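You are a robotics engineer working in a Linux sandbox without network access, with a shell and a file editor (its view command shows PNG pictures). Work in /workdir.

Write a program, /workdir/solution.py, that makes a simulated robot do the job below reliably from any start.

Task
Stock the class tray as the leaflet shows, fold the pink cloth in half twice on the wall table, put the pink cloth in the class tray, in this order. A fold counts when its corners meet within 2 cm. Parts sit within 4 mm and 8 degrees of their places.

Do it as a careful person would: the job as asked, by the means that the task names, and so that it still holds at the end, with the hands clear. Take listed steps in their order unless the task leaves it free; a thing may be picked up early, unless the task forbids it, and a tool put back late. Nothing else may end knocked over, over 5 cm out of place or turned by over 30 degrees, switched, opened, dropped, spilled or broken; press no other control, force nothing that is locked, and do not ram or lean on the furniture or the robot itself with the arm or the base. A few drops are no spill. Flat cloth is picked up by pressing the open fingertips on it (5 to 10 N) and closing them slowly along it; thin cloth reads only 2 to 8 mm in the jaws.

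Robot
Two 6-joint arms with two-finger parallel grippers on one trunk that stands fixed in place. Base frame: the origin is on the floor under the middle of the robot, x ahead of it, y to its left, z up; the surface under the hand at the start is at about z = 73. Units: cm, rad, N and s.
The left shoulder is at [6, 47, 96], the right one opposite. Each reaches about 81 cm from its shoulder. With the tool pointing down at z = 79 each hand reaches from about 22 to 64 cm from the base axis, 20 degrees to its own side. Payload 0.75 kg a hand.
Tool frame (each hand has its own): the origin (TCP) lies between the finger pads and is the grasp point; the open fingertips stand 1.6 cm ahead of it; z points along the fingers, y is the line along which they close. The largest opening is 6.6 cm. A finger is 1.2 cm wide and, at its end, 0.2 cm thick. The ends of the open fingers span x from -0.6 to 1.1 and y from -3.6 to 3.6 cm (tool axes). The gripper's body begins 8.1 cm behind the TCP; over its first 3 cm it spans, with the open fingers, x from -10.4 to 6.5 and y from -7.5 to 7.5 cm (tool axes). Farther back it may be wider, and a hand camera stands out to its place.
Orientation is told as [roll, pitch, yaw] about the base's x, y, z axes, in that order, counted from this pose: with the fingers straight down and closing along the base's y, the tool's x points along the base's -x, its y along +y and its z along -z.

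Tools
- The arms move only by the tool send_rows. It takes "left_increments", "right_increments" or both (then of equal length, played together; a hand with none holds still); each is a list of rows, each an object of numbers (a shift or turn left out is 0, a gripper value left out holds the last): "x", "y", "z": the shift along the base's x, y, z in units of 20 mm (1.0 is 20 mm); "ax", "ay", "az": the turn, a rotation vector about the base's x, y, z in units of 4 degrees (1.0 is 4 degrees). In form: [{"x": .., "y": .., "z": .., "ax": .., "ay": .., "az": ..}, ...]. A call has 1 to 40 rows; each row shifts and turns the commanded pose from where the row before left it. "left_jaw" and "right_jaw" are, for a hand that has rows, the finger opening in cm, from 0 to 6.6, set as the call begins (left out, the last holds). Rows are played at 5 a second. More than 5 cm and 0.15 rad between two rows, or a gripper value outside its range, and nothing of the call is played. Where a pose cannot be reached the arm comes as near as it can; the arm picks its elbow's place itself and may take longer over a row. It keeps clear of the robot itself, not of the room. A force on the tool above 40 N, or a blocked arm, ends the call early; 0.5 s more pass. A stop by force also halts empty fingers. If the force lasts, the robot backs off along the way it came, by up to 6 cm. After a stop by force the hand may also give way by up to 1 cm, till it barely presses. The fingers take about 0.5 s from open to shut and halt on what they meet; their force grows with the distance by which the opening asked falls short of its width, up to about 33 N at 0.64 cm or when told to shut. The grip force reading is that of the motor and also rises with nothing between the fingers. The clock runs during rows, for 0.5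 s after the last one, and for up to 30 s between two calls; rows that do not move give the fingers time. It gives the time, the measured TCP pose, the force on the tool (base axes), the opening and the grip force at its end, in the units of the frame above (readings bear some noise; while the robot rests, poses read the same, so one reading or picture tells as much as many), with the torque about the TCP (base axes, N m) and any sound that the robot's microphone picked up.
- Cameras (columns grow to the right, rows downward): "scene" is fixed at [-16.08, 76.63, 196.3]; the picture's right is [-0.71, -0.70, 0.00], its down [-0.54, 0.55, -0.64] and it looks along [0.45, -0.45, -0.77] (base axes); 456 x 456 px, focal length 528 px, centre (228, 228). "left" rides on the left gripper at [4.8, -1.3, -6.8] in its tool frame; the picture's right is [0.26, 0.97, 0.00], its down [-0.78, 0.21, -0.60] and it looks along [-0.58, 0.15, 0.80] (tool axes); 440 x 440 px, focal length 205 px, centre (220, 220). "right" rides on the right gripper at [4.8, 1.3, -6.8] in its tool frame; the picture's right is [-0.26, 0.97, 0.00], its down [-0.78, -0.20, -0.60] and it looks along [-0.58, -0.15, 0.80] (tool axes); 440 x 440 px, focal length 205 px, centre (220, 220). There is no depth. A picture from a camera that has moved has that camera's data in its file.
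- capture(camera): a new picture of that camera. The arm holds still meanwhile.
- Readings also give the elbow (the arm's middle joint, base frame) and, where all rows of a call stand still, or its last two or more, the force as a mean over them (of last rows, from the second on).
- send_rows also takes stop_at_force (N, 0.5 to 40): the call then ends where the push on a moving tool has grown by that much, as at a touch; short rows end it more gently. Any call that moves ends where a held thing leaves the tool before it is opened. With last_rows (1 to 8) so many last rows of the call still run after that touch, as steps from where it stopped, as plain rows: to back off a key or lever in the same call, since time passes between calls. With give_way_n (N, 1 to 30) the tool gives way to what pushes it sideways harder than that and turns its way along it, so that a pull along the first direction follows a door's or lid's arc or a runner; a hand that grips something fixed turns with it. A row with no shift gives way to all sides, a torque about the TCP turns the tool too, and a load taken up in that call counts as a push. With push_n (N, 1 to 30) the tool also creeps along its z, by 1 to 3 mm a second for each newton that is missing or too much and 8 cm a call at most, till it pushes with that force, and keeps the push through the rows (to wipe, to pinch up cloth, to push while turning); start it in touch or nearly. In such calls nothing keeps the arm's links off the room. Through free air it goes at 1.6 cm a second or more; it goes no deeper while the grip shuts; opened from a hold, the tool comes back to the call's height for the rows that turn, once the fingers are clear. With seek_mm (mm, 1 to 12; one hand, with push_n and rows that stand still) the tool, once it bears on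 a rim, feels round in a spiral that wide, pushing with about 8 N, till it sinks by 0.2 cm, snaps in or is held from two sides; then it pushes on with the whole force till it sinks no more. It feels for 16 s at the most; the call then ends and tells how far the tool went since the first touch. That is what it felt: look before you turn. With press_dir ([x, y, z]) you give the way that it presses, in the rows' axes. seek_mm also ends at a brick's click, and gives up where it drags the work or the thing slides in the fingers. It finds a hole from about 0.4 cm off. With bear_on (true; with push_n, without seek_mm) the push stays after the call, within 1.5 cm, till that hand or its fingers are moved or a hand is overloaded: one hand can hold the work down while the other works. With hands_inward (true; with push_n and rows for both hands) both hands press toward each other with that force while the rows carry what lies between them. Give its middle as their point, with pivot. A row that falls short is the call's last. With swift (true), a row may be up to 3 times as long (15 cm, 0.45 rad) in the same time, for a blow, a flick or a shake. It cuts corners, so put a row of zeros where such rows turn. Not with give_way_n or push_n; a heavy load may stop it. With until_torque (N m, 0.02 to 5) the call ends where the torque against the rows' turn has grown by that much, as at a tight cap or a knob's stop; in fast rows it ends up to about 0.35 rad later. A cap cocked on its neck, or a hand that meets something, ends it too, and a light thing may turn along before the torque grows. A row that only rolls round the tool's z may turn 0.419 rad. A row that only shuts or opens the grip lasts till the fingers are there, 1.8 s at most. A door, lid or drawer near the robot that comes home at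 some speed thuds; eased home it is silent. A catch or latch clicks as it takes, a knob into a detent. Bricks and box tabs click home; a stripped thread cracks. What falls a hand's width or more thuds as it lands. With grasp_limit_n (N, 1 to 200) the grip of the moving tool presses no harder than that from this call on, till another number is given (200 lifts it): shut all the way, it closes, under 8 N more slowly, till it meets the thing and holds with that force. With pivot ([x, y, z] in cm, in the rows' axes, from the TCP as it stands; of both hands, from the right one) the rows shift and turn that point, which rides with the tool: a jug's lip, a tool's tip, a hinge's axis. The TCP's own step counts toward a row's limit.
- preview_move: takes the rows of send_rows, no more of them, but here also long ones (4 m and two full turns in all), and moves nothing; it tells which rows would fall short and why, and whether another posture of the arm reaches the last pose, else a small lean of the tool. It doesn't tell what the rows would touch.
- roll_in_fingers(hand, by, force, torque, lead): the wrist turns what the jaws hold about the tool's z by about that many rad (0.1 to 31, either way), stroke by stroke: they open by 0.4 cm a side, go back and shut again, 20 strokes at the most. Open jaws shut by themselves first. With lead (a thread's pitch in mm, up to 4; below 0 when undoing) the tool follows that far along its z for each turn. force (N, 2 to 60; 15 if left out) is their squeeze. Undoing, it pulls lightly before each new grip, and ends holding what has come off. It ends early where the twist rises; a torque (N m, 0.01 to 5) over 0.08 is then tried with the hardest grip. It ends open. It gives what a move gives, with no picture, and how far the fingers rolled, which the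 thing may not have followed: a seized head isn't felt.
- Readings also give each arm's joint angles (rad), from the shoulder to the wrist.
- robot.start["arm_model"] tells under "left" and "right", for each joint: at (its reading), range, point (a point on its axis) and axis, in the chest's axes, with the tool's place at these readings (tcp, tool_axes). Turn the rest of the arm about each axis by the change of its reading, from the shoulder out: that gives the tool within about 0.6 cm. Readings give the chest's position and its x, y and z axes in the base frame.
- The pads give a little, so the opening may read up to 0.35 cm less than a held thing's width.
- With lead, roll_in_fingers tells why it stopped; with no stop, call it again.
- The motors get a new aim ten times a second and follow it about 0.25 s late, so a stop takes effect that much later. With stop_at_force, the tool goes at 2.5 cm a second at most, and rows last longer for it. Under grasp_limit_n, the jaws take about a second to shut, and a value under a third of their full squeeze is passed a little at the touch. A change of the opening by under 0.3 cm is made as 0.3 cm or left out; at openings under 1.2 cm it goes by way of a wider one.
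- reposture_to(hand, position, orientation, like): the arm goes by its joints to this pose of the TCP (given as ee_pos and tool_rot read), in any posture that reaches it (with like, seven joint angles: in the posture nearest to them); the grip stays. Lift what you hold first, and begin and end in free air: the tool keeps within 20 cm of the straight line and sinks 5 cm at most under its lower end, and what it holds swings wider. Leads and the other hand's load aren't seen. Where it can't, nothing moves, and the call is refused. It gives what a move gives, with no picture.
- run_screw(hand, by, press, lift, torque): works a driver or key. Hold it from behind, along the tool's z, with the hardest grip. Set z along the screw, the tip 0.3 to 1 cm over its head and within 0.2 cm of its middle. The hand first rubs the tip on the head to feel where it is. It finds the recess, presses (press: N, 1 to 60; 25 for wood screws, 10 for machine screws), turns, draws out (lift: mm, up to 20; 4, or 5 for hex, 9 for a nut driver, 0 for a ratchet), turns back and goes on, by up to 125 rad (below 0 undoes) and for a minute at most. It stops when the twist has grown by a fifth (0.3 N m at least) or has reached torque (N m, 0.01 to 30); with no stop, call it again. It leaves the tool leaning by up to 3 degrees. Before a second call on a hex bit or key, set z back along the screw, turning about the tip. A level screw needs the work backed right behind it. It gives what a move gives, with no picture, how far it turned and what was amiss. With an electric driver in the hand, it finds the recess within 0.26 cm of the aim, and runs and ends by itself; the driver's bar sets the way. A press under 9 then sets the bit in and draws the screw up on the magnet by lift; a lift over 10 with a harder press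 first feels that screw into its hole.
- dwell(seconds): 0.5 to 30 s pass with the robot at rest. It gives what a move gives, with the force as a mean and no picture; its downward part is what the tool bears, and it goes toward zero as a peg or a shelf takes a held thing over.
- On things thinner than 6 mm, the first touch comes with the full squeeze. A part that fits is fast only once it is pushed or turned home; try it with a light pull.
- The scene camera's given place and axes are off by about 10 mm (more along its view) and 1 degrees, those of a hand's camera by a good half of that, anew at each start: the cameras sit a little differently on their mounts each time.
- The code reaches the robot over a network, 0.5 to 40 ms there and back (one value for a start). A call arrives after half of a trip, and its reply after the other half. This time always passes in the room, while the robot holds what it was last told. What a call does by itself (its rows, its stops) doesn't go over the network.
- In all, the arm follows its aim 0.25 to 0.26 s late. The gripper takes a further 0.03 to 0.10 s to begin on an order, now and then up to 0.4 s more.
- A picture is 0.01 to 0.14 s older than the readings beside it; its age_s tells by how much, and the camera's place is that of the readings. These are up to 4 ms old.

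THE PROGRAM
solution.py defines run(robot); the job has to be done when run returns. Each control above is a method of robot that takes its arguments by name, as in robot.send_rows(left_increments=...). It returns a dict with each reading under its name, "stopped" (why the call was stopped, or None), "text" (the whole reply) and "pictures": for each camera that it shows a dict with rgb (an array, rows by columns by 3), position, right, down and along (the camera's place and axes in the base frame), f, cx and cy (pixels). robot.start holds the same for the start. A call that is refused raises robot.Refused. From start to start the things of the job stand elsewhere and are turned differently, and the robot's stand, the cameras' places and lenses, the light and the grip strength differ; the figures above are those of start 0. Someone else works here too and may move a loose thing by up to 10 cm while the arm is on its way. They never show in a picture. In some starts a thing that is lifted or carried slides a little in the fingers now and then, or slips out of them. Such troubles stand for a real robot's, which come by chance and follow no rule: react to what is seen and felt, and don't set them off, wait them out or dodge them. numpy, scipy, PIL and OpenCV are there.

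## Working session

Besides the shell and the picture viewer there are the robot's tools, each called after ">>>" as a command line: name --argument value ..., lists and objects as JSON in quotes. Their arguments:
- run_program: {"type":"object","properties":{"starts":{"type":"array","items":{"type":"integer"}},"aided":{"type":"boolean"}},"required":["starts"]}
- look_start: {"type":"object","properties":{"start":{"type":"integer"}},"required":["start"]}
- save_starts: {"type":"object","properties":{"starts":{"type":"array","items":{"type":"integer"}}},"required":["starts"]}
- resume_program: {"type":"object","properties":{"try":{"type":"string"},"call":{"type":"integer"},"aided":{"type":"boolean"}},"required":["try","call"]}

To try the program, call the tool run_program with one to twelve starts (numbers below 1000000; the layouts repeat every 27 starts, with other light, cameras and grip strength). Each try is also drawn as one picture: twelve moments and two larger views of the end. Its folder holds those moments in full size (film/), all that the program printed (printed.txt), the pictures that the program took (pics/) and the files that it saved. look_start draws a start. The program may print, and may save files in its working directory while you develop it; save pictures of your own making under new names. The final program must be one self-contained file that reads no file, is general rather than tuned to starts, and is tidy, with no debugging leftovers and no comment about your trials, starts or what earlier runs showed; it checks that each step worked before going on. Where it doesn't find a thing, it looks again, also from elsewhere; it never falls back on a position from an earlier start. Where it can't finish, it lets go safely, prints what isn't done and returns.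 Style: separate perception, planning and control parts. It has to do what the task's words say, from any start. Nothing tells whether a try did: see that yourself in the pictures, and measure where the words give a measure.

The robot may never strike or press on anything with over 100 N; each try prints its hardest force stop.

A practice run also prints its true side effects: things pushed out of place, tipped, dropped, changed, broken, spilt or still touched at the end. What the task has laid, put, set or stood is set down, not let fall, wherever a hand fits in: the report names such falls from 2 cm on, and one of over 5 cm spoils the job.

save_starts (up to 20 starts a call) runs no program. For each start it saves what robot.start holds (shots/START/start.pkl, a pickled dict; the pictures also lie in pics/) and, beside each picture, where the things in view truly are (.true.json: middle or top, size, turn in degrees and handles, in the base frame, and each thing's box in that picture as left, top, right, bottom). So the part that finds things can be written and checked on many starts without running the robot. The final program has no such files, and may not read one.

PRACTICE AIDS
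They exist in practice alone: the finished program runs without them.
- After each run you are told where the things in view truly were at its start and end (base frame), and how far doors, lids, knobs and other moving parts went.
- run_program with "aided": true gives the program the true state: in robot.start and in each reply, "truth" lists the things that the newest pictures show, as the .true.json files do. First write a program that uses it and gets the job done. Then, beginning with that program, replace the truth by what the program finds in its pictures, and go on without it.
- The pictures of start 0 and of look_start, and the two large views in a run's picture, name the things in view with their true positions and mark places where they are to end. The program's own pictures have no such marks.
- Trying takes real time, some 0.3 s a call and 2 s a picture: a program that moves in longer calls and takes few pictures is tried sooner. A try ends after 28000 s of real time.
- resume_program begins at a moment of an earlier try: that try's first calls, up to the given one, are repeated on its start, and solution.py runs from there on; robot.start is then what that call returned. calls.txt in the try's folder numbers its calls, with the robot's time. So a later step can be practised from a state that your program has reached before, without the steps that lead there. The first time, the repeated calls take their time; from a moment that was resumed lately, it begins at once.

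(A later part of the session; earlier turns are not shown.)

>>> run_program --starts '[4036,4037,4038,4039,4040,4041,4042,4043,4044,4045,4046,4047]' --aided false

```text
start 4036: the program ran to its end; ended at 991 s after 743 calls; force stops 0; side effects: none; picture: runs/105_start4036/film.png
truly, at the start (base frame, cm): class tray middle [49.8, -35.0, 76.4], turned -93.0 degrees; ribbon spool middle [53.2, 26.9, 74.5], turned -4.0 degrees; ribbon spool middle [38.9, 22.3, 73.9], turned 3.0 degrees; ribbon spool middle [31.1, 46.6, 73.9], turned 155.0 degrees; ribbon spool middle [31.3, 27.0, 74.4], turned 111.0 degrees; ribbon spool middle [33.9, 35.4, 74.5], turned -179.0 degrees; stamen tube middle [39.1, 35.0, 77.0], turned 158.0 degrees; stamen tube middle [41.8, 42.7, 77.0], turned -175.0 degrees; stamen tube middle [48.2, 41.3, 77.0], turned -66.0 degrees; stamen tube middle [67.5, 32.1, 76.4], turned -87.0 degrees; tint pot middle [69.3, 43.5, 75.1], turned -131.0 degrees; tint pot middle [65.2, 28.9, 74.3], turned 94.0 degrees; pink cloth middle [42.9, -2.8, 73.1], its own corners [[29.1, 13.8, 73.1], [28.8, -19.4, 73.1], [56.5, -19.0, 73.1], [56.9, 13.1, 73.1]], 100% lying open; wall table top [51.0, 0.0, 73.0], turned -90.0 degrees; class tray top [44.1, -34.7, 73.5], turned -93.0 degrees; parts board middle [47.2, 34.5, 74.1], turned -90.0 degrees
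truly, at the end (base frame, cm): class tray middle [50.6, -35.2, 76.4], turned -93.0 degrees; ribbon spool middle [64.4, -28.0, 74.7], turned -63.0 degrees; ribbon spool middle [63.7, -43.6, 74.7], turned -19.0 degrees; ribbon spool middle [64.4, -28.0, 76.5], turned -7.0 degrees; ribbon spool middle [63.7, -43.6, 76.5], turned 170.0 degrees; ribbon spool middle [64.4, -28.0, 78.3], turned 82.0 degrees; stamen tube middle [59.1, -28.7, 77.2], turned 89.0 degrees; stamen tube middle [58.8, -33.3, 77.2], turned 115.0 degrees; stamen tube middle [58.7, -37.9, 77.2], turned -123.0 degrees; stamen tube middle [58.4, -42.5, 77.2], turned -156.0 degrees; tint pot middle [64.6, -33.7, 75.9], turned 142.0 degrees; tint pot middle [64.5, -38.0, 75.9], turned 153.0 degrees; pink cloth middle [44.3, -34.5, 73.8], its own corners [[50.7, -26.3, 73.8], [50.6, -26.4, 73.7], [51.1, -27.4, 73.6], [50.3, -26.3, 73.8]], 25% lying open; wall table top [51.0, 0.0, 73.0], turned -90.0 degrees; class tray top [44.8, -34.9, 73.5], turned -93.0 degrees; parts board middle [47.2, 34.5, 74.1], turned -90.0 degrees
The tray is stocked and the folded cloth lies in it.

start 4037: the program ran to its end; ended at 929 s after 703 calls; force stops 0; side effects: none; picture: runs/105_start4037/film.png
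truly, at the start (base frame, cm): class tray middle [54.0, -29.0, 76.4], turned -90.0 degrees; ribbon spool middle [35.9, 45.1, 74.3], turned -87.0 degrees; ribbon spool middle [52.0, 33.0, 74.5], turned -70.0 degrees; ribbon spool middle [48.1, 41.6, 74.5], turned 56.0 degrees; ribbon spool middle [64.8, 53.0, 73.9], turned -139.0 degrees; ribbon spool middle [57.6, 25.6, 73.9], turned -173.0 degrees; stamen tube middle [54.3, 50.9, 76.4], turned -145.0 degrees; stamen tube middle [47.6, 48.1, 77.0], turned -146.0 degrees; stamen tube middle [40.2, 50.8, 76.4], turned 142.0 degrees; stamen tube middle [50.9, 26.3, 76.4], turned 107.0 degrees; tint pot middle [70.8, 43.0, 75.1], turned 132.0 degrees; tint pot middle [71.0, 30.9, 74.3], turned 90.0 degrees; pink cloth middle [50.7, 6.5, 73.1], its own corners [[36.8, 23.0, 73.1], [36.7, -10.2, 73.1], [64.4, -9.6, 73.1], [64.6, 22.5, 73.1]], 98% lying open; wall table top [56.1, 5.0, 73.0], turned -90.0 degrees; parts board middle [52.2, 39.5, 74.1], turned -90.0 degrees; leaflet middle [73.5, 6.5, 87.7], turned -90.0 degrees
truly, at the end (base frame, cm): class tray middle [53.8, -29.1, 76.4], turned -90.0 degrees; ribbon spool middle [67.3, -21.3, 74.7], turned -7.0 degrees; ribbon spool middle [67.3, -36.9, 74.7], turned -132.0 degrees; ribbon spool middle [67.4, -21.3, 76.5], turned -166.0 degrees; ribbon spool middle [67.2, -36.9, 76.5], turned 151.0 degrees; ribbon spool middle [67.3, -21.3, 78.3], turned -143.0 degrees; stamen tube middle [62.0, -22.2, 77.2], turned 146.0 degrees; stamen tube middle [62.0, -26.8, 77.2], turned 165.0 degrees; stamen tube middle [62.0, -31.4, 77.2], turned 103.0 degrees; stamen tube middle [62.0, -36.0, 77.2], turned 88.0 degrees; tint pot middle [67.8, -26.9, 75.9], turned 21.0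 degrees; tint pot middle [67.7, -31.3, 75.9], turned 94.0 degrees; pink cloth middle [47.0, -29.2, 73.8], its own corners [[53.6, -20.9, 73.7], [53.2, -21.3, 73.6], [53.5, -21.9, 73.6], [53.5, -21.1, 73.8]], 25% lying open; wall table top [56.1, 5.0, 73.0], turned -90.0 degrees; class tray top [48.0, -29.0, 73.5], turned -90.0 degrees; parts board middle [52.2, 39.5, 74.1], turned -90.0 degrees
The tray is stocked and the folded cloth lies in it.

start 4038: the program ran to its end; ended at 864 s after 624 calls; force stops 0; side effects: none; picture: runs/105_start4038/film.png
truly, at the start (base frame, cm): class tray middle [54.5, -29.3, 76.4], turned -89.0 degrees; ribbon spool middle [40.2, 35.0, 74.5], turned 180.0 degrees; ribbon spool middle [72.1, 37.8, 73.9], turned 179.0 degrees; ribbon spool middle [44.6, 28.0, 74.2], turned 131.0 degrees; ribbon spool middle [53.1, 41.0, 74.5], turned -16.0 degrees; ribbon spool middle [35.1, 48.9, 74.2], turned -14.0 degrees; stamen tube middle [46.1, 54.0, 76.4], turned 178.0 degrees; stamen tube middle [71.8, 44.6, 76.4], turned -43.0 degrees; stamen tube middle [41.1, 53.5, 76.4], turned -54.0 degrees; stamen tube middle [35.9, 27.3, 76.4], turned -127.0 degrees; tint pot middle [59.9, 41.2, 75.7], turned -55.0 degrees; tint pot middle [44.7, 43.5, 75.7], turned 117.0 degrees; pink cloth middle [49.7, 2.7, 73.1], its own corners [[34.2, 17.8, 73.1], [37.4, -15.3, 73.1], [64.9, -12.0, 73.1], [62.0, 20.0, 73.1]], 99% lying open; wall table top [56.1, 5.0, 73.0], turned -90.0 degrees; class tray top [48.7, -29.4, 73.5], turned -89.0 degrees; leaflet middle [72.4, 5.5, 87.7], turned -92.0 degrees
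truly, at the end (base frame, cm): class tray middle [53.9, -29.5, 76.4], turned -89.0 degrees; ribbon spool middle [67.2, -21.4, 74.7], turned -179.0 degrees; ribbon spool middle [67.6, -37.0, 74.7], turned 38.0 degrees; ribbon spool middle [67.3, -21.4, 76.5], turned 159.0 degrees; ribbon spool middle [67.5, -37.0, 76.5], turned -84.0 degrees; ribbon spool middle [67.3, -21.4, 78.3], turned 66.0 degrees; stamen tube middle [62.0, -22.4, 77.2], turned 107.0 degrees; stamen tube middle [62.1, -27.0, 77.2], turned -93.0 degrees; stamen tube middle [62.1, -31.6, 77.2], turned -94.0 degrees; stamen tube middle [62.2, -36.2, 77.2], turned -117.0 degrees; tint pot middle [67.9, -26.9, 75.9], turned -134.0 degrees; tint pot middle [68.0, -31.3, 75.9], turned 104.0 degrees; pink cloth middle [47.4, -29.6, 73.7], its own corners [[53.7, -21.2, 73.7], [53.5, -21.2, 73.7], [53.3, -22.0, 73.6], [54.1, -21.9, 73.8]], 27% lying open; wall table top [56.1, 5.0, 73.0], turned -90.0 degrees; class tray top [48.2, -29.6, 73.5], turned -89.0 degrees; parts board middle [52.2, 39.5, 74.1], turned -90.0 degrees
The tray is stocked and the folded cloth lies in it.

start 4039: the program ran to its end; ended at 945 s after 695 calls; force stops 0; side effects: none; picture: runs/105_start4039/film.png
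truly, at the start (base frame, cm): class tray middle [54.7, -30.2, 76.4], turned -84.0 degrees; ribbon spool middle [47.4, 28.6, 74.3], turned 96.0 degrees; ribbon spool middle [46.2, 50.7, 74.2], turned 176.0 degrees; ribbon spool middle [49.9, 43.1, 74.5], turned -139.0 degrees; ribbon spool middle [72.7, 38.7, 73.9], turned 131.0 degrees; ribbon spool middle [39.8, 32.8, 74.5], turned 40.0 degrees; stamen tube middle [54.1, 26.9, 76.4], turned 55.0 degrees; stamen tube middle [71.2, 45.3, 73.8], turned 74.0 degrees; stamen tube middle [39.3, 26.8, 76.4], turned 87.0 degrees; stamen tube middle [38.4, 52.4, 76.4], turned -7.0 degrees; tint pot middle [52.9, 54.2, 75.1], turned 42.0 degrees; tint pot middle [39.6, 43.6, 75.7], turned 103.0 degrees; pink cloth middle [50.7, 6.5, 73.1], its own corners [[36.8, 23.1, 73.1], [36.7, -10.2, 73.1], [64.4, -9.6, 73.1], [64.6, 22.5, 73.1]], 98% lying open; wall table top [56.0, 5.0, 73.0], turned -90.0 degrees; class tray top [49.0, -30.7, 73.5], turned -84.0 degrees; parts board middle [52.2, 39.5, 74.1], turned -90.0 degrees
truly, at the end (base frame, cm): class tray middle [54.2, -30.2, 76.4], turned -85.0 degrees; ribbon spool middle [66.9, -21.2, 74.7], turned 74.0 degrees; ribbon spool middle [68.4, -36.7, 74.7], turned 44.0 degrees; ribbon spool middle [66.9, -21.2, 76.5], turned 37.0 degrees; ribbon spool middle [68.3, -36.7, 76.5], turned 16.0 degrees; ribbon spool middle [66.9, -21.2, 78.3], turned -49.0 degrees; stamen tube middle [61.7, -22.6, 77.2], turned -4.0 degrees; stamen tube middle [62.1, -27.2, 77.2], turned 116.0 degrees; stamen tube middle [62.6, -31.8, 77.2], turned 37.0 degrees; stamen tube middle [63.1, -36.4, 77.2], turned -27.0 degrees; tint pot middle [67.9, -26.7, 75.9], turned -44.0 degrees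; tint pot middle [68.3, -31.1, 75.9], turned 100.0 degrees; pink cloth middle [47.3, -31.1, 73.8], its own corners [[52.1, -21.8, 73.7], [52.4, -22.4, 73.7], [52.3, -22.7, 73.6], [52.0, -22.1, 73.8]], 26% lying open; wall table top [56.0, 5.0, 73.0], turned -90.0 degrees; class tray top [48.5, -30.8, 73.5], turned -85.0 degrees; parts board middle [52.1, 39.5, 74.1], turned -90.0 degrees
The tray is stocked and the folded cloth lies in it.

start 4040: the program ran to its end; ended at 875 s after 643 calls; force stops 0; side effects: none; picture: runs/105_start4040/film.png
truly, at the start (base frame, cm): class tray middle [54.4, -28.9, 76.4], turned -87.0 degrees; ribbon spool middle [38.1, 26.9, 73.9], turned -33.0 degrees; ribbon spool middle [45.0, 52.2, 73.9], turned -76.0 degrees; ribbon spool middle [37.5, 47.1, 74.5], turned -119.0 degrees; ribbon spool middle [58.3, 36.8, 74.5], turned -138.0 degrees; ribbon spool middle [52.7, 45.2, 74.5], turned -51.0 degrees; stamen tube middle [48.0, 26.5, 76.4], turned -135.0 degrees; stamen tube middle [37.7, 38.8, 77.0], turned -91.0 degrees; stamen tube middle [36.5, 52.8, 76.4], turned 97.0 degrees; stamen tube middle [44.1, 46.6, 77.0], turned -110.0 degrees; tint pot middle [74.5, 36.0, 75.1], turned -106.0 degrees; tint pot middle [71.1, 48.5, 75.1], turned -62.0 degrees; pink cloth middle [49.0, 1.8, 73.1], its own corners [[33.8, 17.1, 73.1], [36.5, -16.0, 73.1], [64.0, -13.1, 73.1], [61.5, 18.9, 73.1]], 99% lying open; wall table top [56.1, 5.0, 73.0], turned -90.0 degrees; class tray top [48.6, -29.2, 73.5], turned -87.0 degrees; parts board middle [52.2, 39.5, 74.1], turned -90.0 degrees
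truly, at the end (base frame, cm): class tray middle [53.9, -29.1, 76.4], turned -87.0 degrees; ribbon spool middle [67.0, -20.6, 74.7], turned -171.0 degrees; ribbon spool middle [67.8, -36.2, 74.7], turned -114.0 degrees; ribbon spool middle [67.1, -20.6, 76.5], turned 110.0 degrees; ribbon spool middle [67.9, -36.2, 76.5], turned 151.0 degrees; ribbon spool middle [67.0, -20.6, 78.3], turned 129.0 degrees; stamen tube middle [61.8, -21.8, 77.2], turned -175.0 degrees; stamen tube middle [61.9, -26.4, 77.2], turned -99.0 degrees; stamen tube middle [62.2, -31.0, 77.2], turned 71.0 degrees; stamen tube middle [62.5, -35.6, 77.2], turned 172.0 degrees; tint pot middle [67.8, -26.2, 75.9], turned -138.0 degrees; tint pot middle [68.1, -30.6, 75.9], turned -135.0 degrees; pink cloth middle [47.3, -29.4, 73.8], its own corners [[52.6, -20.0, 73.7], [52.6, -20.8, 73.7], [52.9, -21.2, 73.6], [52.3, -20.4, 73.8]], 26% lying open; wall table top [56.1, 5.0, 73.0], turned -90.0 degrees; class tray top [48.2, -29.4, 73.5], turned -87.0 degrees; parts board middle [52.2, 39.5, 74.1], turned -90.0 degrees
The tray is stocked and the folded cloth lies in it.

start 4041: the program ran to its end; ended at 940 s after 705 calls; force stops 0; side effects: none; picture: runs/105_start4041/film.png
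truly, at the start (base frame, cm): class tray middle [52.3, -29.8, 76.4], turned -91.0 degrees; ribbon spool middle [38.0, 36.5, 74.5], turned 149.0 degrees; ribbon spool middle [74.6, 44.7, 73.9], turned -104.0 degrees; ribbon spool middle [49.1, 38.6, 74.5], turned 146.0 degrees; ribbon spool middle [59.4, 51.8, 73.9], turned 61.0 degrees; ribbon spool middle [51.6, 50.2, 74.3], turned 81.0 degrees; stamen tube middle [43.4, 47.1, 77.0], turned -29.0 degrees; stamen tube middle [39.9, 48.8, 77.0], turned -74.0 degrees; stamen tube middle [62.0, 25.5, 76.4], turned -161.0 degrees; stamen tube middle [58.9, 45.7, 77.0], turned -159.0 degrees; tint pot middle [54.3, 26.8, 75.1], turned 7.0 degrees; tint pot middle [45.7, 31.2, 75.7], turned 83.0 degrees; pink cloth middle [48.2, 2.9, 73.1], its own corners [[35.2, 20.2, 73.1], [33.4, -13.0, 73.1], [61.0, -13.9, 73.1], [62.9, 18.2, 73.1]], 99% lying open; class tray top [46.6, -29.8, 73.5], turned -91.0 degrees; parts board middle [52.2, 39.5, 74.1], turned -90.0 degrees; leaflet middle [73.5, 6.5, 87.7], turned -90.0 degrees
truly, at the end (base frame, cm): class tray middle [52.9, -29.7, 76.4], turned -91.0 degrees; ribbon spool middle [66.5, -22.0, 74.7], turned 98.0 degrees; ribbon spool middle [66.3, -37.6, 74.7], turned 125.0 degrees; ribbon spool middle [66.4, -22.0, 76.5], turned 107.0 degrees; ribbon spool middle [66.2, -37.6, 76.5], turned 11.0 degrees; ribbon spool middle [66.5, -22.0, 78.3], turned -87.0 degrees; stamen tube middle [61.1, -22.8, 77.2], turned -80.0 degrees; stamen tube middle [61.0, -27.5, 77.2], turned -115.0 degrees; stamen tube middle [61.0, -32.1, 77.2], turned 148.0 degrees; stamen tube middle [61.0, -36.7, 77.2], turned 130.0 degrees; tint pot middle [66.8, -27.6, 75.9], turned -43.0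 degrees; tint pot middle [66.8, -32.1, 75.9], turned 52.0 degrees; pink cloth middle [45.9, -30.4, 73.8], its own corners [[51.6, -21.4, 73.6], [53.4, -23.4, 73.8], [53.7, -24.1, 73.6], [51.0, -21.6, 73.7]], 27% lying open; wall table top [56.0, 5.0, 73.0], turned -90.0 degrees; class tray top [47.1, -29.6, 73.5], turned -91.0 degrees; parts board middle [52.2, 39.5, 74.1], turned -90.0 degrees
The tray is stocked and the folded cloth lies in it.

start 4042: the program ran to its end; ended at 899 s after 652 calls; force stops 0; side effects: none; picture: runs/105_start4042/film.png
truly, at the start (base frame, cm): class tray middle [53.6, -26.7, 76.4], turned -89.0 degrees; ribbon spool middle [43.3, 56.9, 73.9], turned -143.0 degrees; ribbon spool middle [39.1, 48.6, 74.5], turned 5.0 degrees; ribbon spool middle [36.9, 35.7, 74.5], turned -62.0 degrees; ribbon spool middle [62.5, 54.7, 74.4], turned -120.0 degrees; ribbon spool middle [54.5, 44.5, 74.5], turned 94.0 degrees; stamen tube middle [71.1, 38.6, 76.4], turned -110.0 degrees; stamen tube middle [71.6, 34.7, 76.4], turned -82.0 degrees; stamen tube middle [30.2, 48.2, 76.4], turned -140.0 degrees; stamen tube middle [47.4, 29.4, 76.4], turned 180.0 degrees; tint pot middle [54.3, 38.4, 75.7], turned 18.0 degrees; tint pot middle [71.4, 45.1, 75.1], turned 107.0 degrees; pink cloth middle [42.0, 11.3, 73.1], its own corners [[28.6, 28.3, 73.1], [27.5, -4.9, 73.1], [55.2, -5.2, 73.1], [56.4, 26.9, 73.1]], 99% lying open; class tray top [47.8, -26.8, 73.5], turned -89.0 degrees; parts board middle [47.2, 44.5, 74.1], turned -90.0 degrees; leaflet middle [68.7, 7.7, 87.7], turned -91.0 degrees
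truly, at the end (base frame, cm): class tray middle [53.6, -26.3, 76.4], turned -89.0 degrees; ribbon spool middle [67.0, -18.4, 74.7], turned 31.0 degrees; ribbon spool middle [67.1, -34.0, 74.7], turned 4.0 degrees; ribbon spool middle [67.0, -18.4, 76.5], turned 176.0 degrees; ribbon spool middle [67.1, -34.0, 76.5], turned 172.0 degrees; ribbon spool middle [67.0, -18.4, 78.3], turned -59.0 degrees; stamen tube middle [61.7, -19.4, 77.2], turned 142.0 degrees; stamen tube middle [61.8, -24.0, 77.2], turned 160.0 degrees; stamen tube middle [61.8, -28.5, 77.2], turned 175.0 degrees; stamen tube middle [61.8, -33.2, 77.2], turned 121.0 degrees; tint pot middle [67.6, -24.0, 75.9], turned -4.0 degrees; tint pot middle [67.7, -28.4, 75.9], turned 82.0 degrees; pink cloth middle [46.8, -26.0, 73.8], its own corners [[52.3, -17.2, 73.7], [52.6, -17.7, 73.6], [52.8, -18.1, 73.6], [52.8, -17.7, 73.8]], 26% lying open; wall table top [51.0, 10.0, 73.0], turned -90.0 degrees; class tray top [47.8, -26.4, 73.5], turned -89.0 degrees; parts board middle [47.2, 44.5, 74.1], turned -90.0 degrees
The tray is stocked and the folded cloth lies in it.

start 4043: the program ran to its end; ended at 945 s after 666 calls; force stops 0; side effects: none; picture: runs/105_start4043/film.png
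truly, at the start (base frame, cm): class tray middle [53.2, -34.8, 76.4], turned -93.0 degrees; ribbon spool middle [34.8, 26.1, 74.2], turned 153.0 degrees; ribbon spool middle [48.9, 35.2, 74.5], turned 79.0 degrees; ribbon spool middle [39.2, 42.6, 74.5], turned 102.0 degrees; ribbon spool middle [73.6, 44.1, 73.9], turned 168.0 degrees; ribbon spool middle [47.8, 23.9, 74.3], turned -23.0 degrees; stamen tube middle [72.7, 36.9, 76.4], turned -61.0 degrees; stamen tube middle [71.1, 33.3, 73.8], turned -91.0 degrees; stamen tube middle [73.7, 26.7, 76.4], turned -142.0 degrees; stamen tube middle [55.3, 46.6, 76.4], turned 119.0 degrees; tint pot middle [47.0, 47.8, 75.1], turned -88.0 degrees; tint pot middle [62.1, 46.7, 74.3], turned -178.0 degrees; pink cloth middle [48.7, -1.6, 73.1], its own corners [[37.5, 16.9, 73.1], [32.3, -15.9, 73.1], [59.7, -19.7, 73.1], [64.9, 12.0, 73.1]], 99% lying open; wall table top [56.0, 0.0, 73.0], turned -90.0 degrees; class tray top [47.5, -34.5, 73.5], turned -93.0 degrees; leaflet middle [72.3, 1.6, 87.7], turned -89.0 degrees
truly, at the end (base frame, cm): class tray middle [52.8, -35.0, 76.4], turned -94.0 degrees; ribbon spool middle [66.8, -28.1, 74.7], turned 94.0 degrees; ribbon spool middle [65.8, -43.6, 74.7], turned -92.0 degrees; ribbon spool middle [66.8, -28.1, 76.5], turned 143.0 degrees; ribbon spool middle [65.8, -43.6, 76.5], turned 106.0 degrees; ribbon spool middle [66.8, -28.1, 78.3], turned 67.0 degrees; stamen tube middle [61.4, -28.6, 77.2], turned -150.0 degrees; stamen tube middle [61.1, -33.2, 77.2], turned -117.0 degrees; stamen tube middle [60.8, -37.8, 77.2], turned 138.0 degrees; stamen tube middle [60.5, -42.4, 77.2], turned 71.0 degrees; tint pot middle [66.9, -33.7, 75.9], turned -127.0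 degrees; tint pot middle [66.7, -38.0, 75.9], turned 35.0 degrees; pink cloth middle [46.2, -34.3, 73.9], its own corners [[53.1, -26.1, 73.8], [52.4, -26.4, 73.7], [51.7, -26.6, 73.6], [53.1, -26.5, 73.9]], 26% lying open; wall table top [56.0, 0.0, 73.0], turned -90.0 degrees; class tray top [47.1, -34.6, 73.5], turned -94.0 degrees; parts board middle [52.1, 34.5, 74.1], turned -90.0 degrees
The tray is stocked and the folded cloth lies in it.

start 4044: the program ran to its end; ended at 873 s after 649 calls; force stops 0; side effects: none; picture: runs/105_start4044/film.png
truly, at the start (base frame, cm): class tray middle [46.9, -35.0, 76.4], turned -93.0 degrees; ribbon spool middle [43.5, 44.2, 74.5], turned -116.0 degrees; ribbon spool middle [33.1, 39.2, 74.5], turned -145.0 degrees; ribbon spool middle [42.4, 27.8, 74.5], turned 129.0 degrees; ribbon spool middle [30.4, 47.1, 73.9], turned 1.0 degrees; ribbon spool middle [52.9, 35.0, 74.5], turned 77.0 degrees; stamen tube middle [32.2, 28.6, 77.0], turned 81.0 degrees; stamen tube middle [70.7, 38.6, 76.4], turned -105.0 degrees; stamen tube middle [67.0, 29.3, 76.4], turned 47.0 degrees; stamen tube middle [53.0, 40.2, 77.0], turned 66.0 degrees; tint pot middle [67.9, 34.2, 75.1], turned 178.0 degrees; tint pot middle [53.1, 46.5, 75.1], turned 90.0 degrees; pink cloth middle [44.2, 4.1, 73.1], its own corners [[28.7, 19.2, 73.1], [32.0, -13.9, 73.1], [59.5, -10.5, 73.1], [56.4, 21.4, 73.1]], 99% lying open; class tray top [41.2, -34.7, 73.5], turned -93.0 degrees; parts board middle [47.2, 34.5, 74.1], turned -90.0 degrees; leaflet middle [68.6, 0.8, 87.7], turned -91.0 degrees
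truly, at the end (base frame, cm): class tray middle [46.1, -35.2, 76.4], turned -93.0 degrees; ribbon spool middle [60.0, -28.2, 74.7], turned 122.0 degrees; ribbon spool middle [59.1, -43.8, 74.7], turned 157.0 degrees; ribbon spool middle [60.0, -28.1, 76.5], turned 98.0 degrees; ribbon spool middle [59.1, -43.7, 76.5], turned -80.0 degrees; ribbon spool middle [60.0, -28.1, 78.3], turned -43.0 degrees; stamen tube middle [54.7, -28.7, 77.2], turned 53.0 degrees; stamen tube middle [54.5, -33.4, 77.2], turned 113.0 degrees; stamen tube middle [54.1, -37.9, 77.2], turned -11.0 degrees; tint pot middle [60.2, -33.8, 75.9], turned 75.0 degrees; tint pot middle [60.0, -38.2, 75.9], turned 68.0 degrees; pink cloth middle [39.7, -35.1, 73.8], its own corners [[46.1, -26.9, 73.8], [45.9, -27.0, 73.7], [46.4, -27.6, 73.6], [46.2, -27.0, 73.9]], 25% lying open; wall table top [51.0, 0.0, 73.0], turned -90.0 degrees; class tray top [40.4, -34.9, 73.5], turned -93.0 degrees; parts board middle [47.2, 34.5, 74.1], turned -90.0 degrees
The tray is stocked and the folded cloth lies in it.

start 4045: the program ran to its end; ended at 905 s after 664 calls; force stops 0; side effects: none; picture: runs/105_start4045/film.png
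truly, at the start (base frame, cm): class tray middle [54.3, -24.3, 76.4], turned -95.0 degrees; ribbon spool middle [35.4, 58.7, 73.9], turned -33.0 degrees; ribbon spool middle [53.8, 50.0, 74.5], turned 6.0 degrees; ribbon spool middle [53.1, 34.0, 74.3], turned 131.0 degrees; ribbon spool middle [56.6, 57.0, 73.9], turned -15.0 degrees; ribbon spool middle [70.0, 44.6, 73.9], turned 56.0 degrees; stamen tube middle [42.6, 41.8, 77.0], turned -9.0 degrees; stamen tube middle [40.9, 37.4, 77.0], turned -140.0 degrees; stamen tube middle [44.9, 57.4, 73.8], turned 178.0 degrees; stamen tube middle [28.8, 45.8, 76.4], turned 126.0 degrees; tint pot middle [70.8, 54.0, 75.1], turned -32.0 degrees; tint pot middle [43.4, 31.2, 75.1], turned -124.0 degrees; pink cloth middle [45.2, 8.9, 73.1], its own corners [[31.4, 25.5, 73.1], [31.2, -7.7, 73.1], [58.9, -7.3, 73.1], [59.2, 24.8, 73.1]], 100% lying open; wall table top [51.1, 10.0, 73.0], turned -90.0 degrees; class tray top [48.5, -23.8, 73.5], turned -95.0 degrees; parts board middle [47.2, 44.5, 74.1], turned -90.0 degrees
truly, at the end (base frame, cm): class tray middle [53.8, -24.5, 76.4], turned -95.0 degrees; ribbon spool middle [68.0, -18.0, 74.7], turned 111.0 degrees; ribbon spool middle [66.5, -33.5, 74.7], turned -64.0 degrees; ribbon spool middle [68.0, -18.0, 76.5], turned 85.0 degrees; ribbon spool middle [66.5, -33.5, 76.5], turned -135.0 degrees; ribbon spool middle [68.0, -18.0, 78.3], turned -154.0 degrees; stamen tube middle [62.6, -18.4, 77.2], turned -130.0 degrees; stamen tube middle [62.2, -23.0, 77.2], turned 152.0 degrees; stamen tube middle [61.8, -27.5, 77.2], turned 17.0 degrees; stamen tube middle [61.3, -32.1, 77.2], turned 79.0 degrees; tint pot middle [68.0, -23.6, 75.9], turned -3.0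 degrees; tint pot middle [67.5, -28.0, 75.9], turned 165.0 degrees; pink cloth middle [47.3, -22.6, 73.8], its own corners [[54.1, -14.5, 73.8], [54.5, -15.2, 73.7], [54.6, -15.7, 73.6], [54.2, -15.2, 73.8]], 26% lying open; wall table top [51.1, 10.0, 73.0], turned -90.0 degrees; class tray top [48.1, -24.0, 73.5], turned -95.0 degrees; parts board middle [47.2, 44.5, 74.1], turned -90.0 degrees
The tray is stocked and the folded cloth lies in it.

start 4046: the program ran to its end; ended at 935 s after 693 calls; force stops 0; side effects: none; picture: runs/105_start4046/film.png
truly, at the start (base frame, cm): class tray middle [55.7, -20.7, 76.4], turned -91.0 degrees; ribbon spool middle [69.5, 57.5, 74.3], turned 159.0 degrees; ribbon spool middle [49.0, 54.2, 74.5], turned 179.0 degrees; ribbon spool middle [42.8, 47.9, 74.5], turned 98.0 degrees; ribbon spool middle [74.3, 46.4, 73.9], turned -63.0 degrees; ribbon spool middle [35.3, 39.9, 74.2], turned -149.0 degrees; stamen tube middle [62.2, 34.5, 76.4], turned 38.0 degrees; stamen tube middle [55.9, 35.7, 76.4], turned -157.0 degrees; stamen tube middle [50.5, 36.3, 76.4], turned -178.0 degrees; stamen tube middle [57.6, 48.9, 77.0], turned 56.0 degrees; tint pot middle [38.9, 63.0, 75.1], turned -72.0 degrees; tint pot middle [43.8, 35.3, 75.1], turned -28.0 degrees; pink cloth middle [51.1, 11.5, 73.1], its own corners [[37.4, 28.2, 73.1], [36.9, -5.0, 73.1], [64.6, -4.8, 73.1], [65.2, 27.3, 73.1]], 100% lying open; wall table top [56.0, 15.0, 73.0], turned -90.0 degrees; class tray top [49.9, -20.5, 73.5], turned -91.0 degrees; parts board middle [52.9, 49.6, 74.1], turned -91.0 degrees
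truly, at the end (base frame, cm): class tray middle [55.6, -20.8, 76.4], turned -91.0 degrees; ribbon spool middle [69.2, -13.3, 74.7], turned 49.0 degrees; ribbon spool middle [69.2, -13.3, 76.5], turned 47.0 degrees; ribbon spool middle [69.0, -28.9, 76.5], turned -111.0 degrees; ribbon spool middle [69.3, -13.3, 78.3], turned -33.0 degrees; stamen tube middle [64.0, -14.1, 77.2], turned -9.0 degrees; stamen tube middle [63.8, -18.7, 77.2], turned 144.0 degrees; stamen tube middle [63.7, -23.3, 77.2], turned 145.0 degrees; stamen tube middle [63.7, -27.9, 77.2], turned -15.0 degrees; tint pot middle [69.7, -18.9, 75.9], turned -87.0 degrees; tint pot middle [69.6, -23.3, 75.9], turned -17.0 degrees; pink cloth middle [48.9, -20.9, 73.8], its own corners [[55.3, -12.5, 73.8], [55.1, -12.9, 73.7], [55.0, -13.2, 73.6], [55.4, -12.7, 73.9]], 26% lying open; wall table top [56.0, 15.0, 73.0], turned -90.0 degrees; class tray top [49.8, -20.7, 73.5], turned -91.0 degrees; parts board middle [52.9, 49.6, 74.1], turned -91.0 degrees
The tray is stocked and the folded cloth lies in it.

start 4047: the program ran to its end; ended at 930 s after 715 calls; force stops 0; side effects: none; picture: runs/105_start4047/film.png
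truly, at the start (base frame, cm): class tray middle [59.7, -28.8, 76.4], turned -95.0 degrees; ribbon spool middle [47.3, 52.9, 73.9], turned -26.0 degrees; ribbon spool middle [39.4, 45.4, 74.5], turned 57.0 degrees; ribbon spool middle [69.4, 40.0, 74.2], turned 102.0 degrees; ribbon spool middle [55.0, 37.4, 74.5], turned 150.0 degrees; ribbon spool middle [40.5, 32.7, 74.5], turned -29.0 degrees; stamen tube middle [62.1, 44.9, 77.0], turned -171.0 degrees; stamen tube middle [67.3, 51.2, 76.4], turned 8.0 degrees; stamen tube middle [38.8, 38.6, 77.0], turned 28.0 degrees; stamen tube middle [63.2, 25.6, 76.4], turned -12.0 degrees; tint pot middle [49.4, 26.6, 74.3], turned 2.0 degrees; tint pot middle [73.3, 50.7, 75.1], turned -178.0 degrees; pink cloth middle [50.7, 6.5, 73.1], its own corners [[36.8, 23.0, 73.1], [36.7, -10.2, 73.1], [64.4, -9.6, 73.1], [64.6, 22.5, 73.1]], 98% lying open; wall table top [56.1, 5.0, 73.0], turned -90.0 degrees; class tray top [54.0, -28.3, 73.5], turned -95.0 degrees; parts board middle [52.2, 39.5, 74.1], turned -90.0 degrees
truly, at the end (base frame, cm): class tray middle [60.0, -28.8, 76.4], turned -94.0 degrees; ribbon spool middle [74.1, -22.1, 74.7], turned -59.0 degrees; ribbon spool middle [74.2, -22.1, 76.5], turned 8.0 degrees; ribbon spool middle [72.9, -37.6, 76.5], turned -1.0 degrees; ribbon spool middle [74.1, -22.1, 78.3], turned -19.0 degrees; stamen tube middle [68.7, -22.6, 77.2], turned 129.0 degrees; stamen tube middle [68.4, -27.2, 77.2], turned -54.0 degrees; stamen tube middle [68.0, -31.7, 77.2], turned -61.0 degrees; stamen tube middle [67.6, -36.4, 77.2], turned -61.0 degrees; tint pot middle [74.2, -27.8, 75.9], turned -19.0 degrees; tint pot middle [73.9, -32.1, 75.9], turned 41.0 degrees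; pink cloth middle [53.3, -27.8, 73.8], its own corners [[60.2, -19.7, 73.8], [59.5, -20.0, 73.7], [59.6, -20.4, 73.6], [60.2, -20.0, 73.9]], 26% lying open; wall table top [56.1, 5.0, 73.0], turned -90.0 degrees; class tray top [54.3, -28.4, 73.5], turned -94.0 degrees; parts board middle [52.2, 39.5, 74.1], turned -90.0 degrees; leaflet middle [73.5, 6.5, 87.7], turned -90.0 degrees
The tray is stocked and the folded cloth lies in it.
```

```bash
cd /workdir; ls runs/105_start4041/pics | tail -32 | tr '\n' ' '; tail -5 runs/105_start4041/calls.txt | cut -c1-200; cat mp.py
```

```text
630_right.json 630_right.png 657_left.json 657_left.png 659_left.json 659_left.png 670_left.json 670_left.png 673_left.json 673_left.png 674_right.json 674_right.png 676_left.json 676_left.png 677_right.json 677_right.png 688_right.json 688_right.png 690_right.json 690_right.png 712_right.json 712_right.png 714_right.json 714_right.png 736_right.json 736_right.png 738_right.json 738_right.png 758_right.json 758_right.png 760_right.json 760_right.png 701 936.0 s capture
702 938.1 s send_rows
703 938.1 s capture
704 939.3 s send_rows
705 940.0 s send_rows
"""montage of a try's own pictures: mp.py cols size run:index(neg from the end) ..."""
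import sys,glob,cv2,numpy as np,os
cols,size=int(sys.argv[1]),int(sys.argv[2]);T=[]
for a in sys.argv[3:]:
    run,idx=a.split(':');F=sorted(glob.glob(f'runs/{run}/pics/*.png')+glob.glob(f'runs/{run}/pics/*.jpg'),key=lambda f:int(os.path.basename(f).split('_')[0]))
    for i in eval(f'[{idx}]'):
        im=cv2.resize(cv2.imread(F[i])[::-1,::-1],(size,size),interpolation=cv2.INTER_CUBIC)
        cv2.putText(im,run[-4:]+' '+os.path.basename(F[i])[:-4],(3,16),0,0.55,(0,255,255),2);T.append(im)
while len(T)%cols: T.append(T[0]*0)
cv2.imwrite('v/m.png',np.vstack([np.hstack(T[i:i+cols]) for i in range(0,len(T),cols)]))
```

View /workdir/runs/105_start4044/film.png

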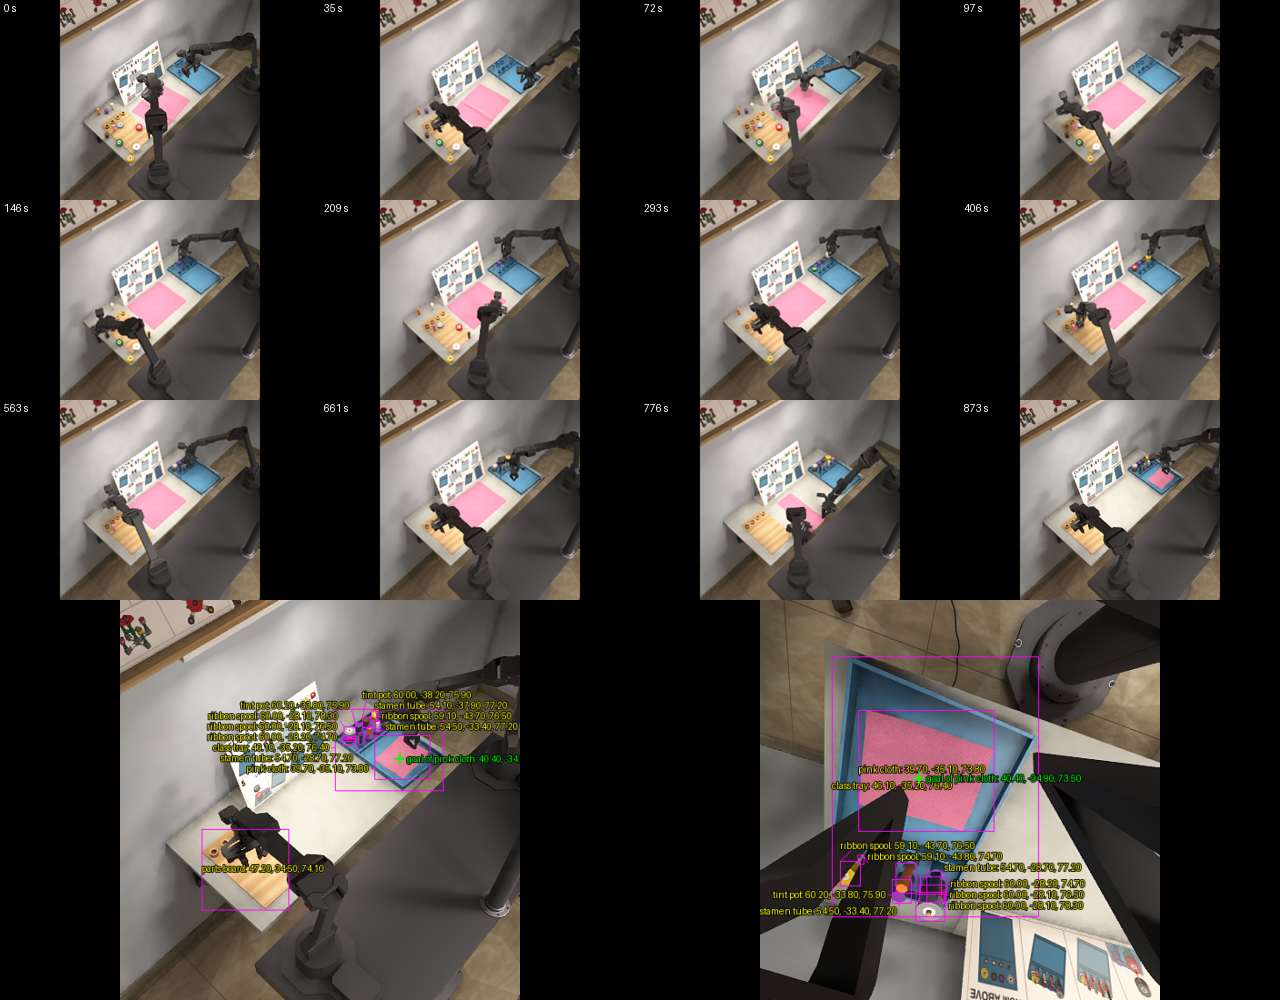

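```bash
cd /workdir && python mp.py 4 440 105_start4044:-2 105_start4046:-2 105_start4047:-2 105_start4041:-15,-13,-12,-11,-10,-9,-8,-7,-6,-5,-4,-3,-2; tail -135 runs/105_start4041/calls.txt | awk '{printf "%s:%s:%s ", $1,$2,substr($4,1,4)}'
```

```text
571:708.0:capt 572:709.9:send 573:709.9:capt 574:714.5:send 575:714.5:capt 576:718.4:send 577:721.7:send 578:721.7:capt 579:725.4:send 580:727.0:send 581:728.3:send 582:729.6:send 583:730.3:send 584:731.8:send 585:732.9:send 586:734.5:send 587:735.4:send 588:736.3:send 589:737.2:send 590:738.1:send 591:739.0:send 592:744.1:send 593:745.2:send 594:746.3:send 595:747.5:send 596:749.6:send 597:757.1:send 598:762.6:send 599:763.8:send 600:765.1:send 601:766.6:send 602:769.5:send 603:770.2:repo 604:770.2:capt 605:771.8:send 606:771.8:capt 607:774.7:send 608:774.7:prev 609:777.8:send 610:782.5:send 611:783.6:send 612:784.5:send 613:785.5:send 614:786.6:send 615:790.5:send 616:795.8:send 617:795.8:capt 618:799.6:send 619:799.6:capt 620:799.6:capt 621:800.7:send 622:800.7:capt 623:800.8:capt 624:801.9:send 625:803.4:send 626:804.9:send 627:806.4:send 628:807.1:repo 629:808.2:send 630:809.8:send 631:811.3:send 632:819.8:send 633:827.9:send 634:827.9:capt 635:829.7:send 636:829.7:capt 637:832.6:send 638:834.1:send 639:835.2:send 640:837.3:send 641:838.3:send 642:839.2:send 643:840.1:send 644:841.0:send 645:842.4:send 646:843.5:send 647:844.6:send 648:846.1:send 649:847.3:send 650:848.8:send 651:849.9:send 652:851.0:send 653:852.9:send 654:854.4:send 655:855.4:send 656:859.3:send 657:859.3:capt 658:861.0:send 659:861.0:capt 660:864.3:send 661:865.9:send 662:867.2:send 663:869.3:send 664:870.2:send 665:871.1:send 666:872.0:send 667:873.2:send 668:874.1:send 669:875.2:send 670:876.4:send 671:877.9:send 672:879.0:send 673:880.5:send 674:881.4:send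 675:882.5:send 676:884.6:send 677:886.1:send 678:887.1:send 679:891.1:send 680:891.1:capt 681:892.8:send 682:892.8:capt 683:895.9:send 684:897.5:send 685:898.8:send 686:900.9:send 687:902.0:send 688:902.9:send 689:903.8:send 690:904.7:send 691:906.1:send 692:907.2:send 693:916.0:send 694:922.1:send 695:928.6:send 696:929.8:send 697:931.0:send 698:932.6:send 699:933.7:send 700:936.0:send 701:936.0:capt 702:938.1:send 703:938.1:capt 704:939.3:send 705:940.0:send 
```

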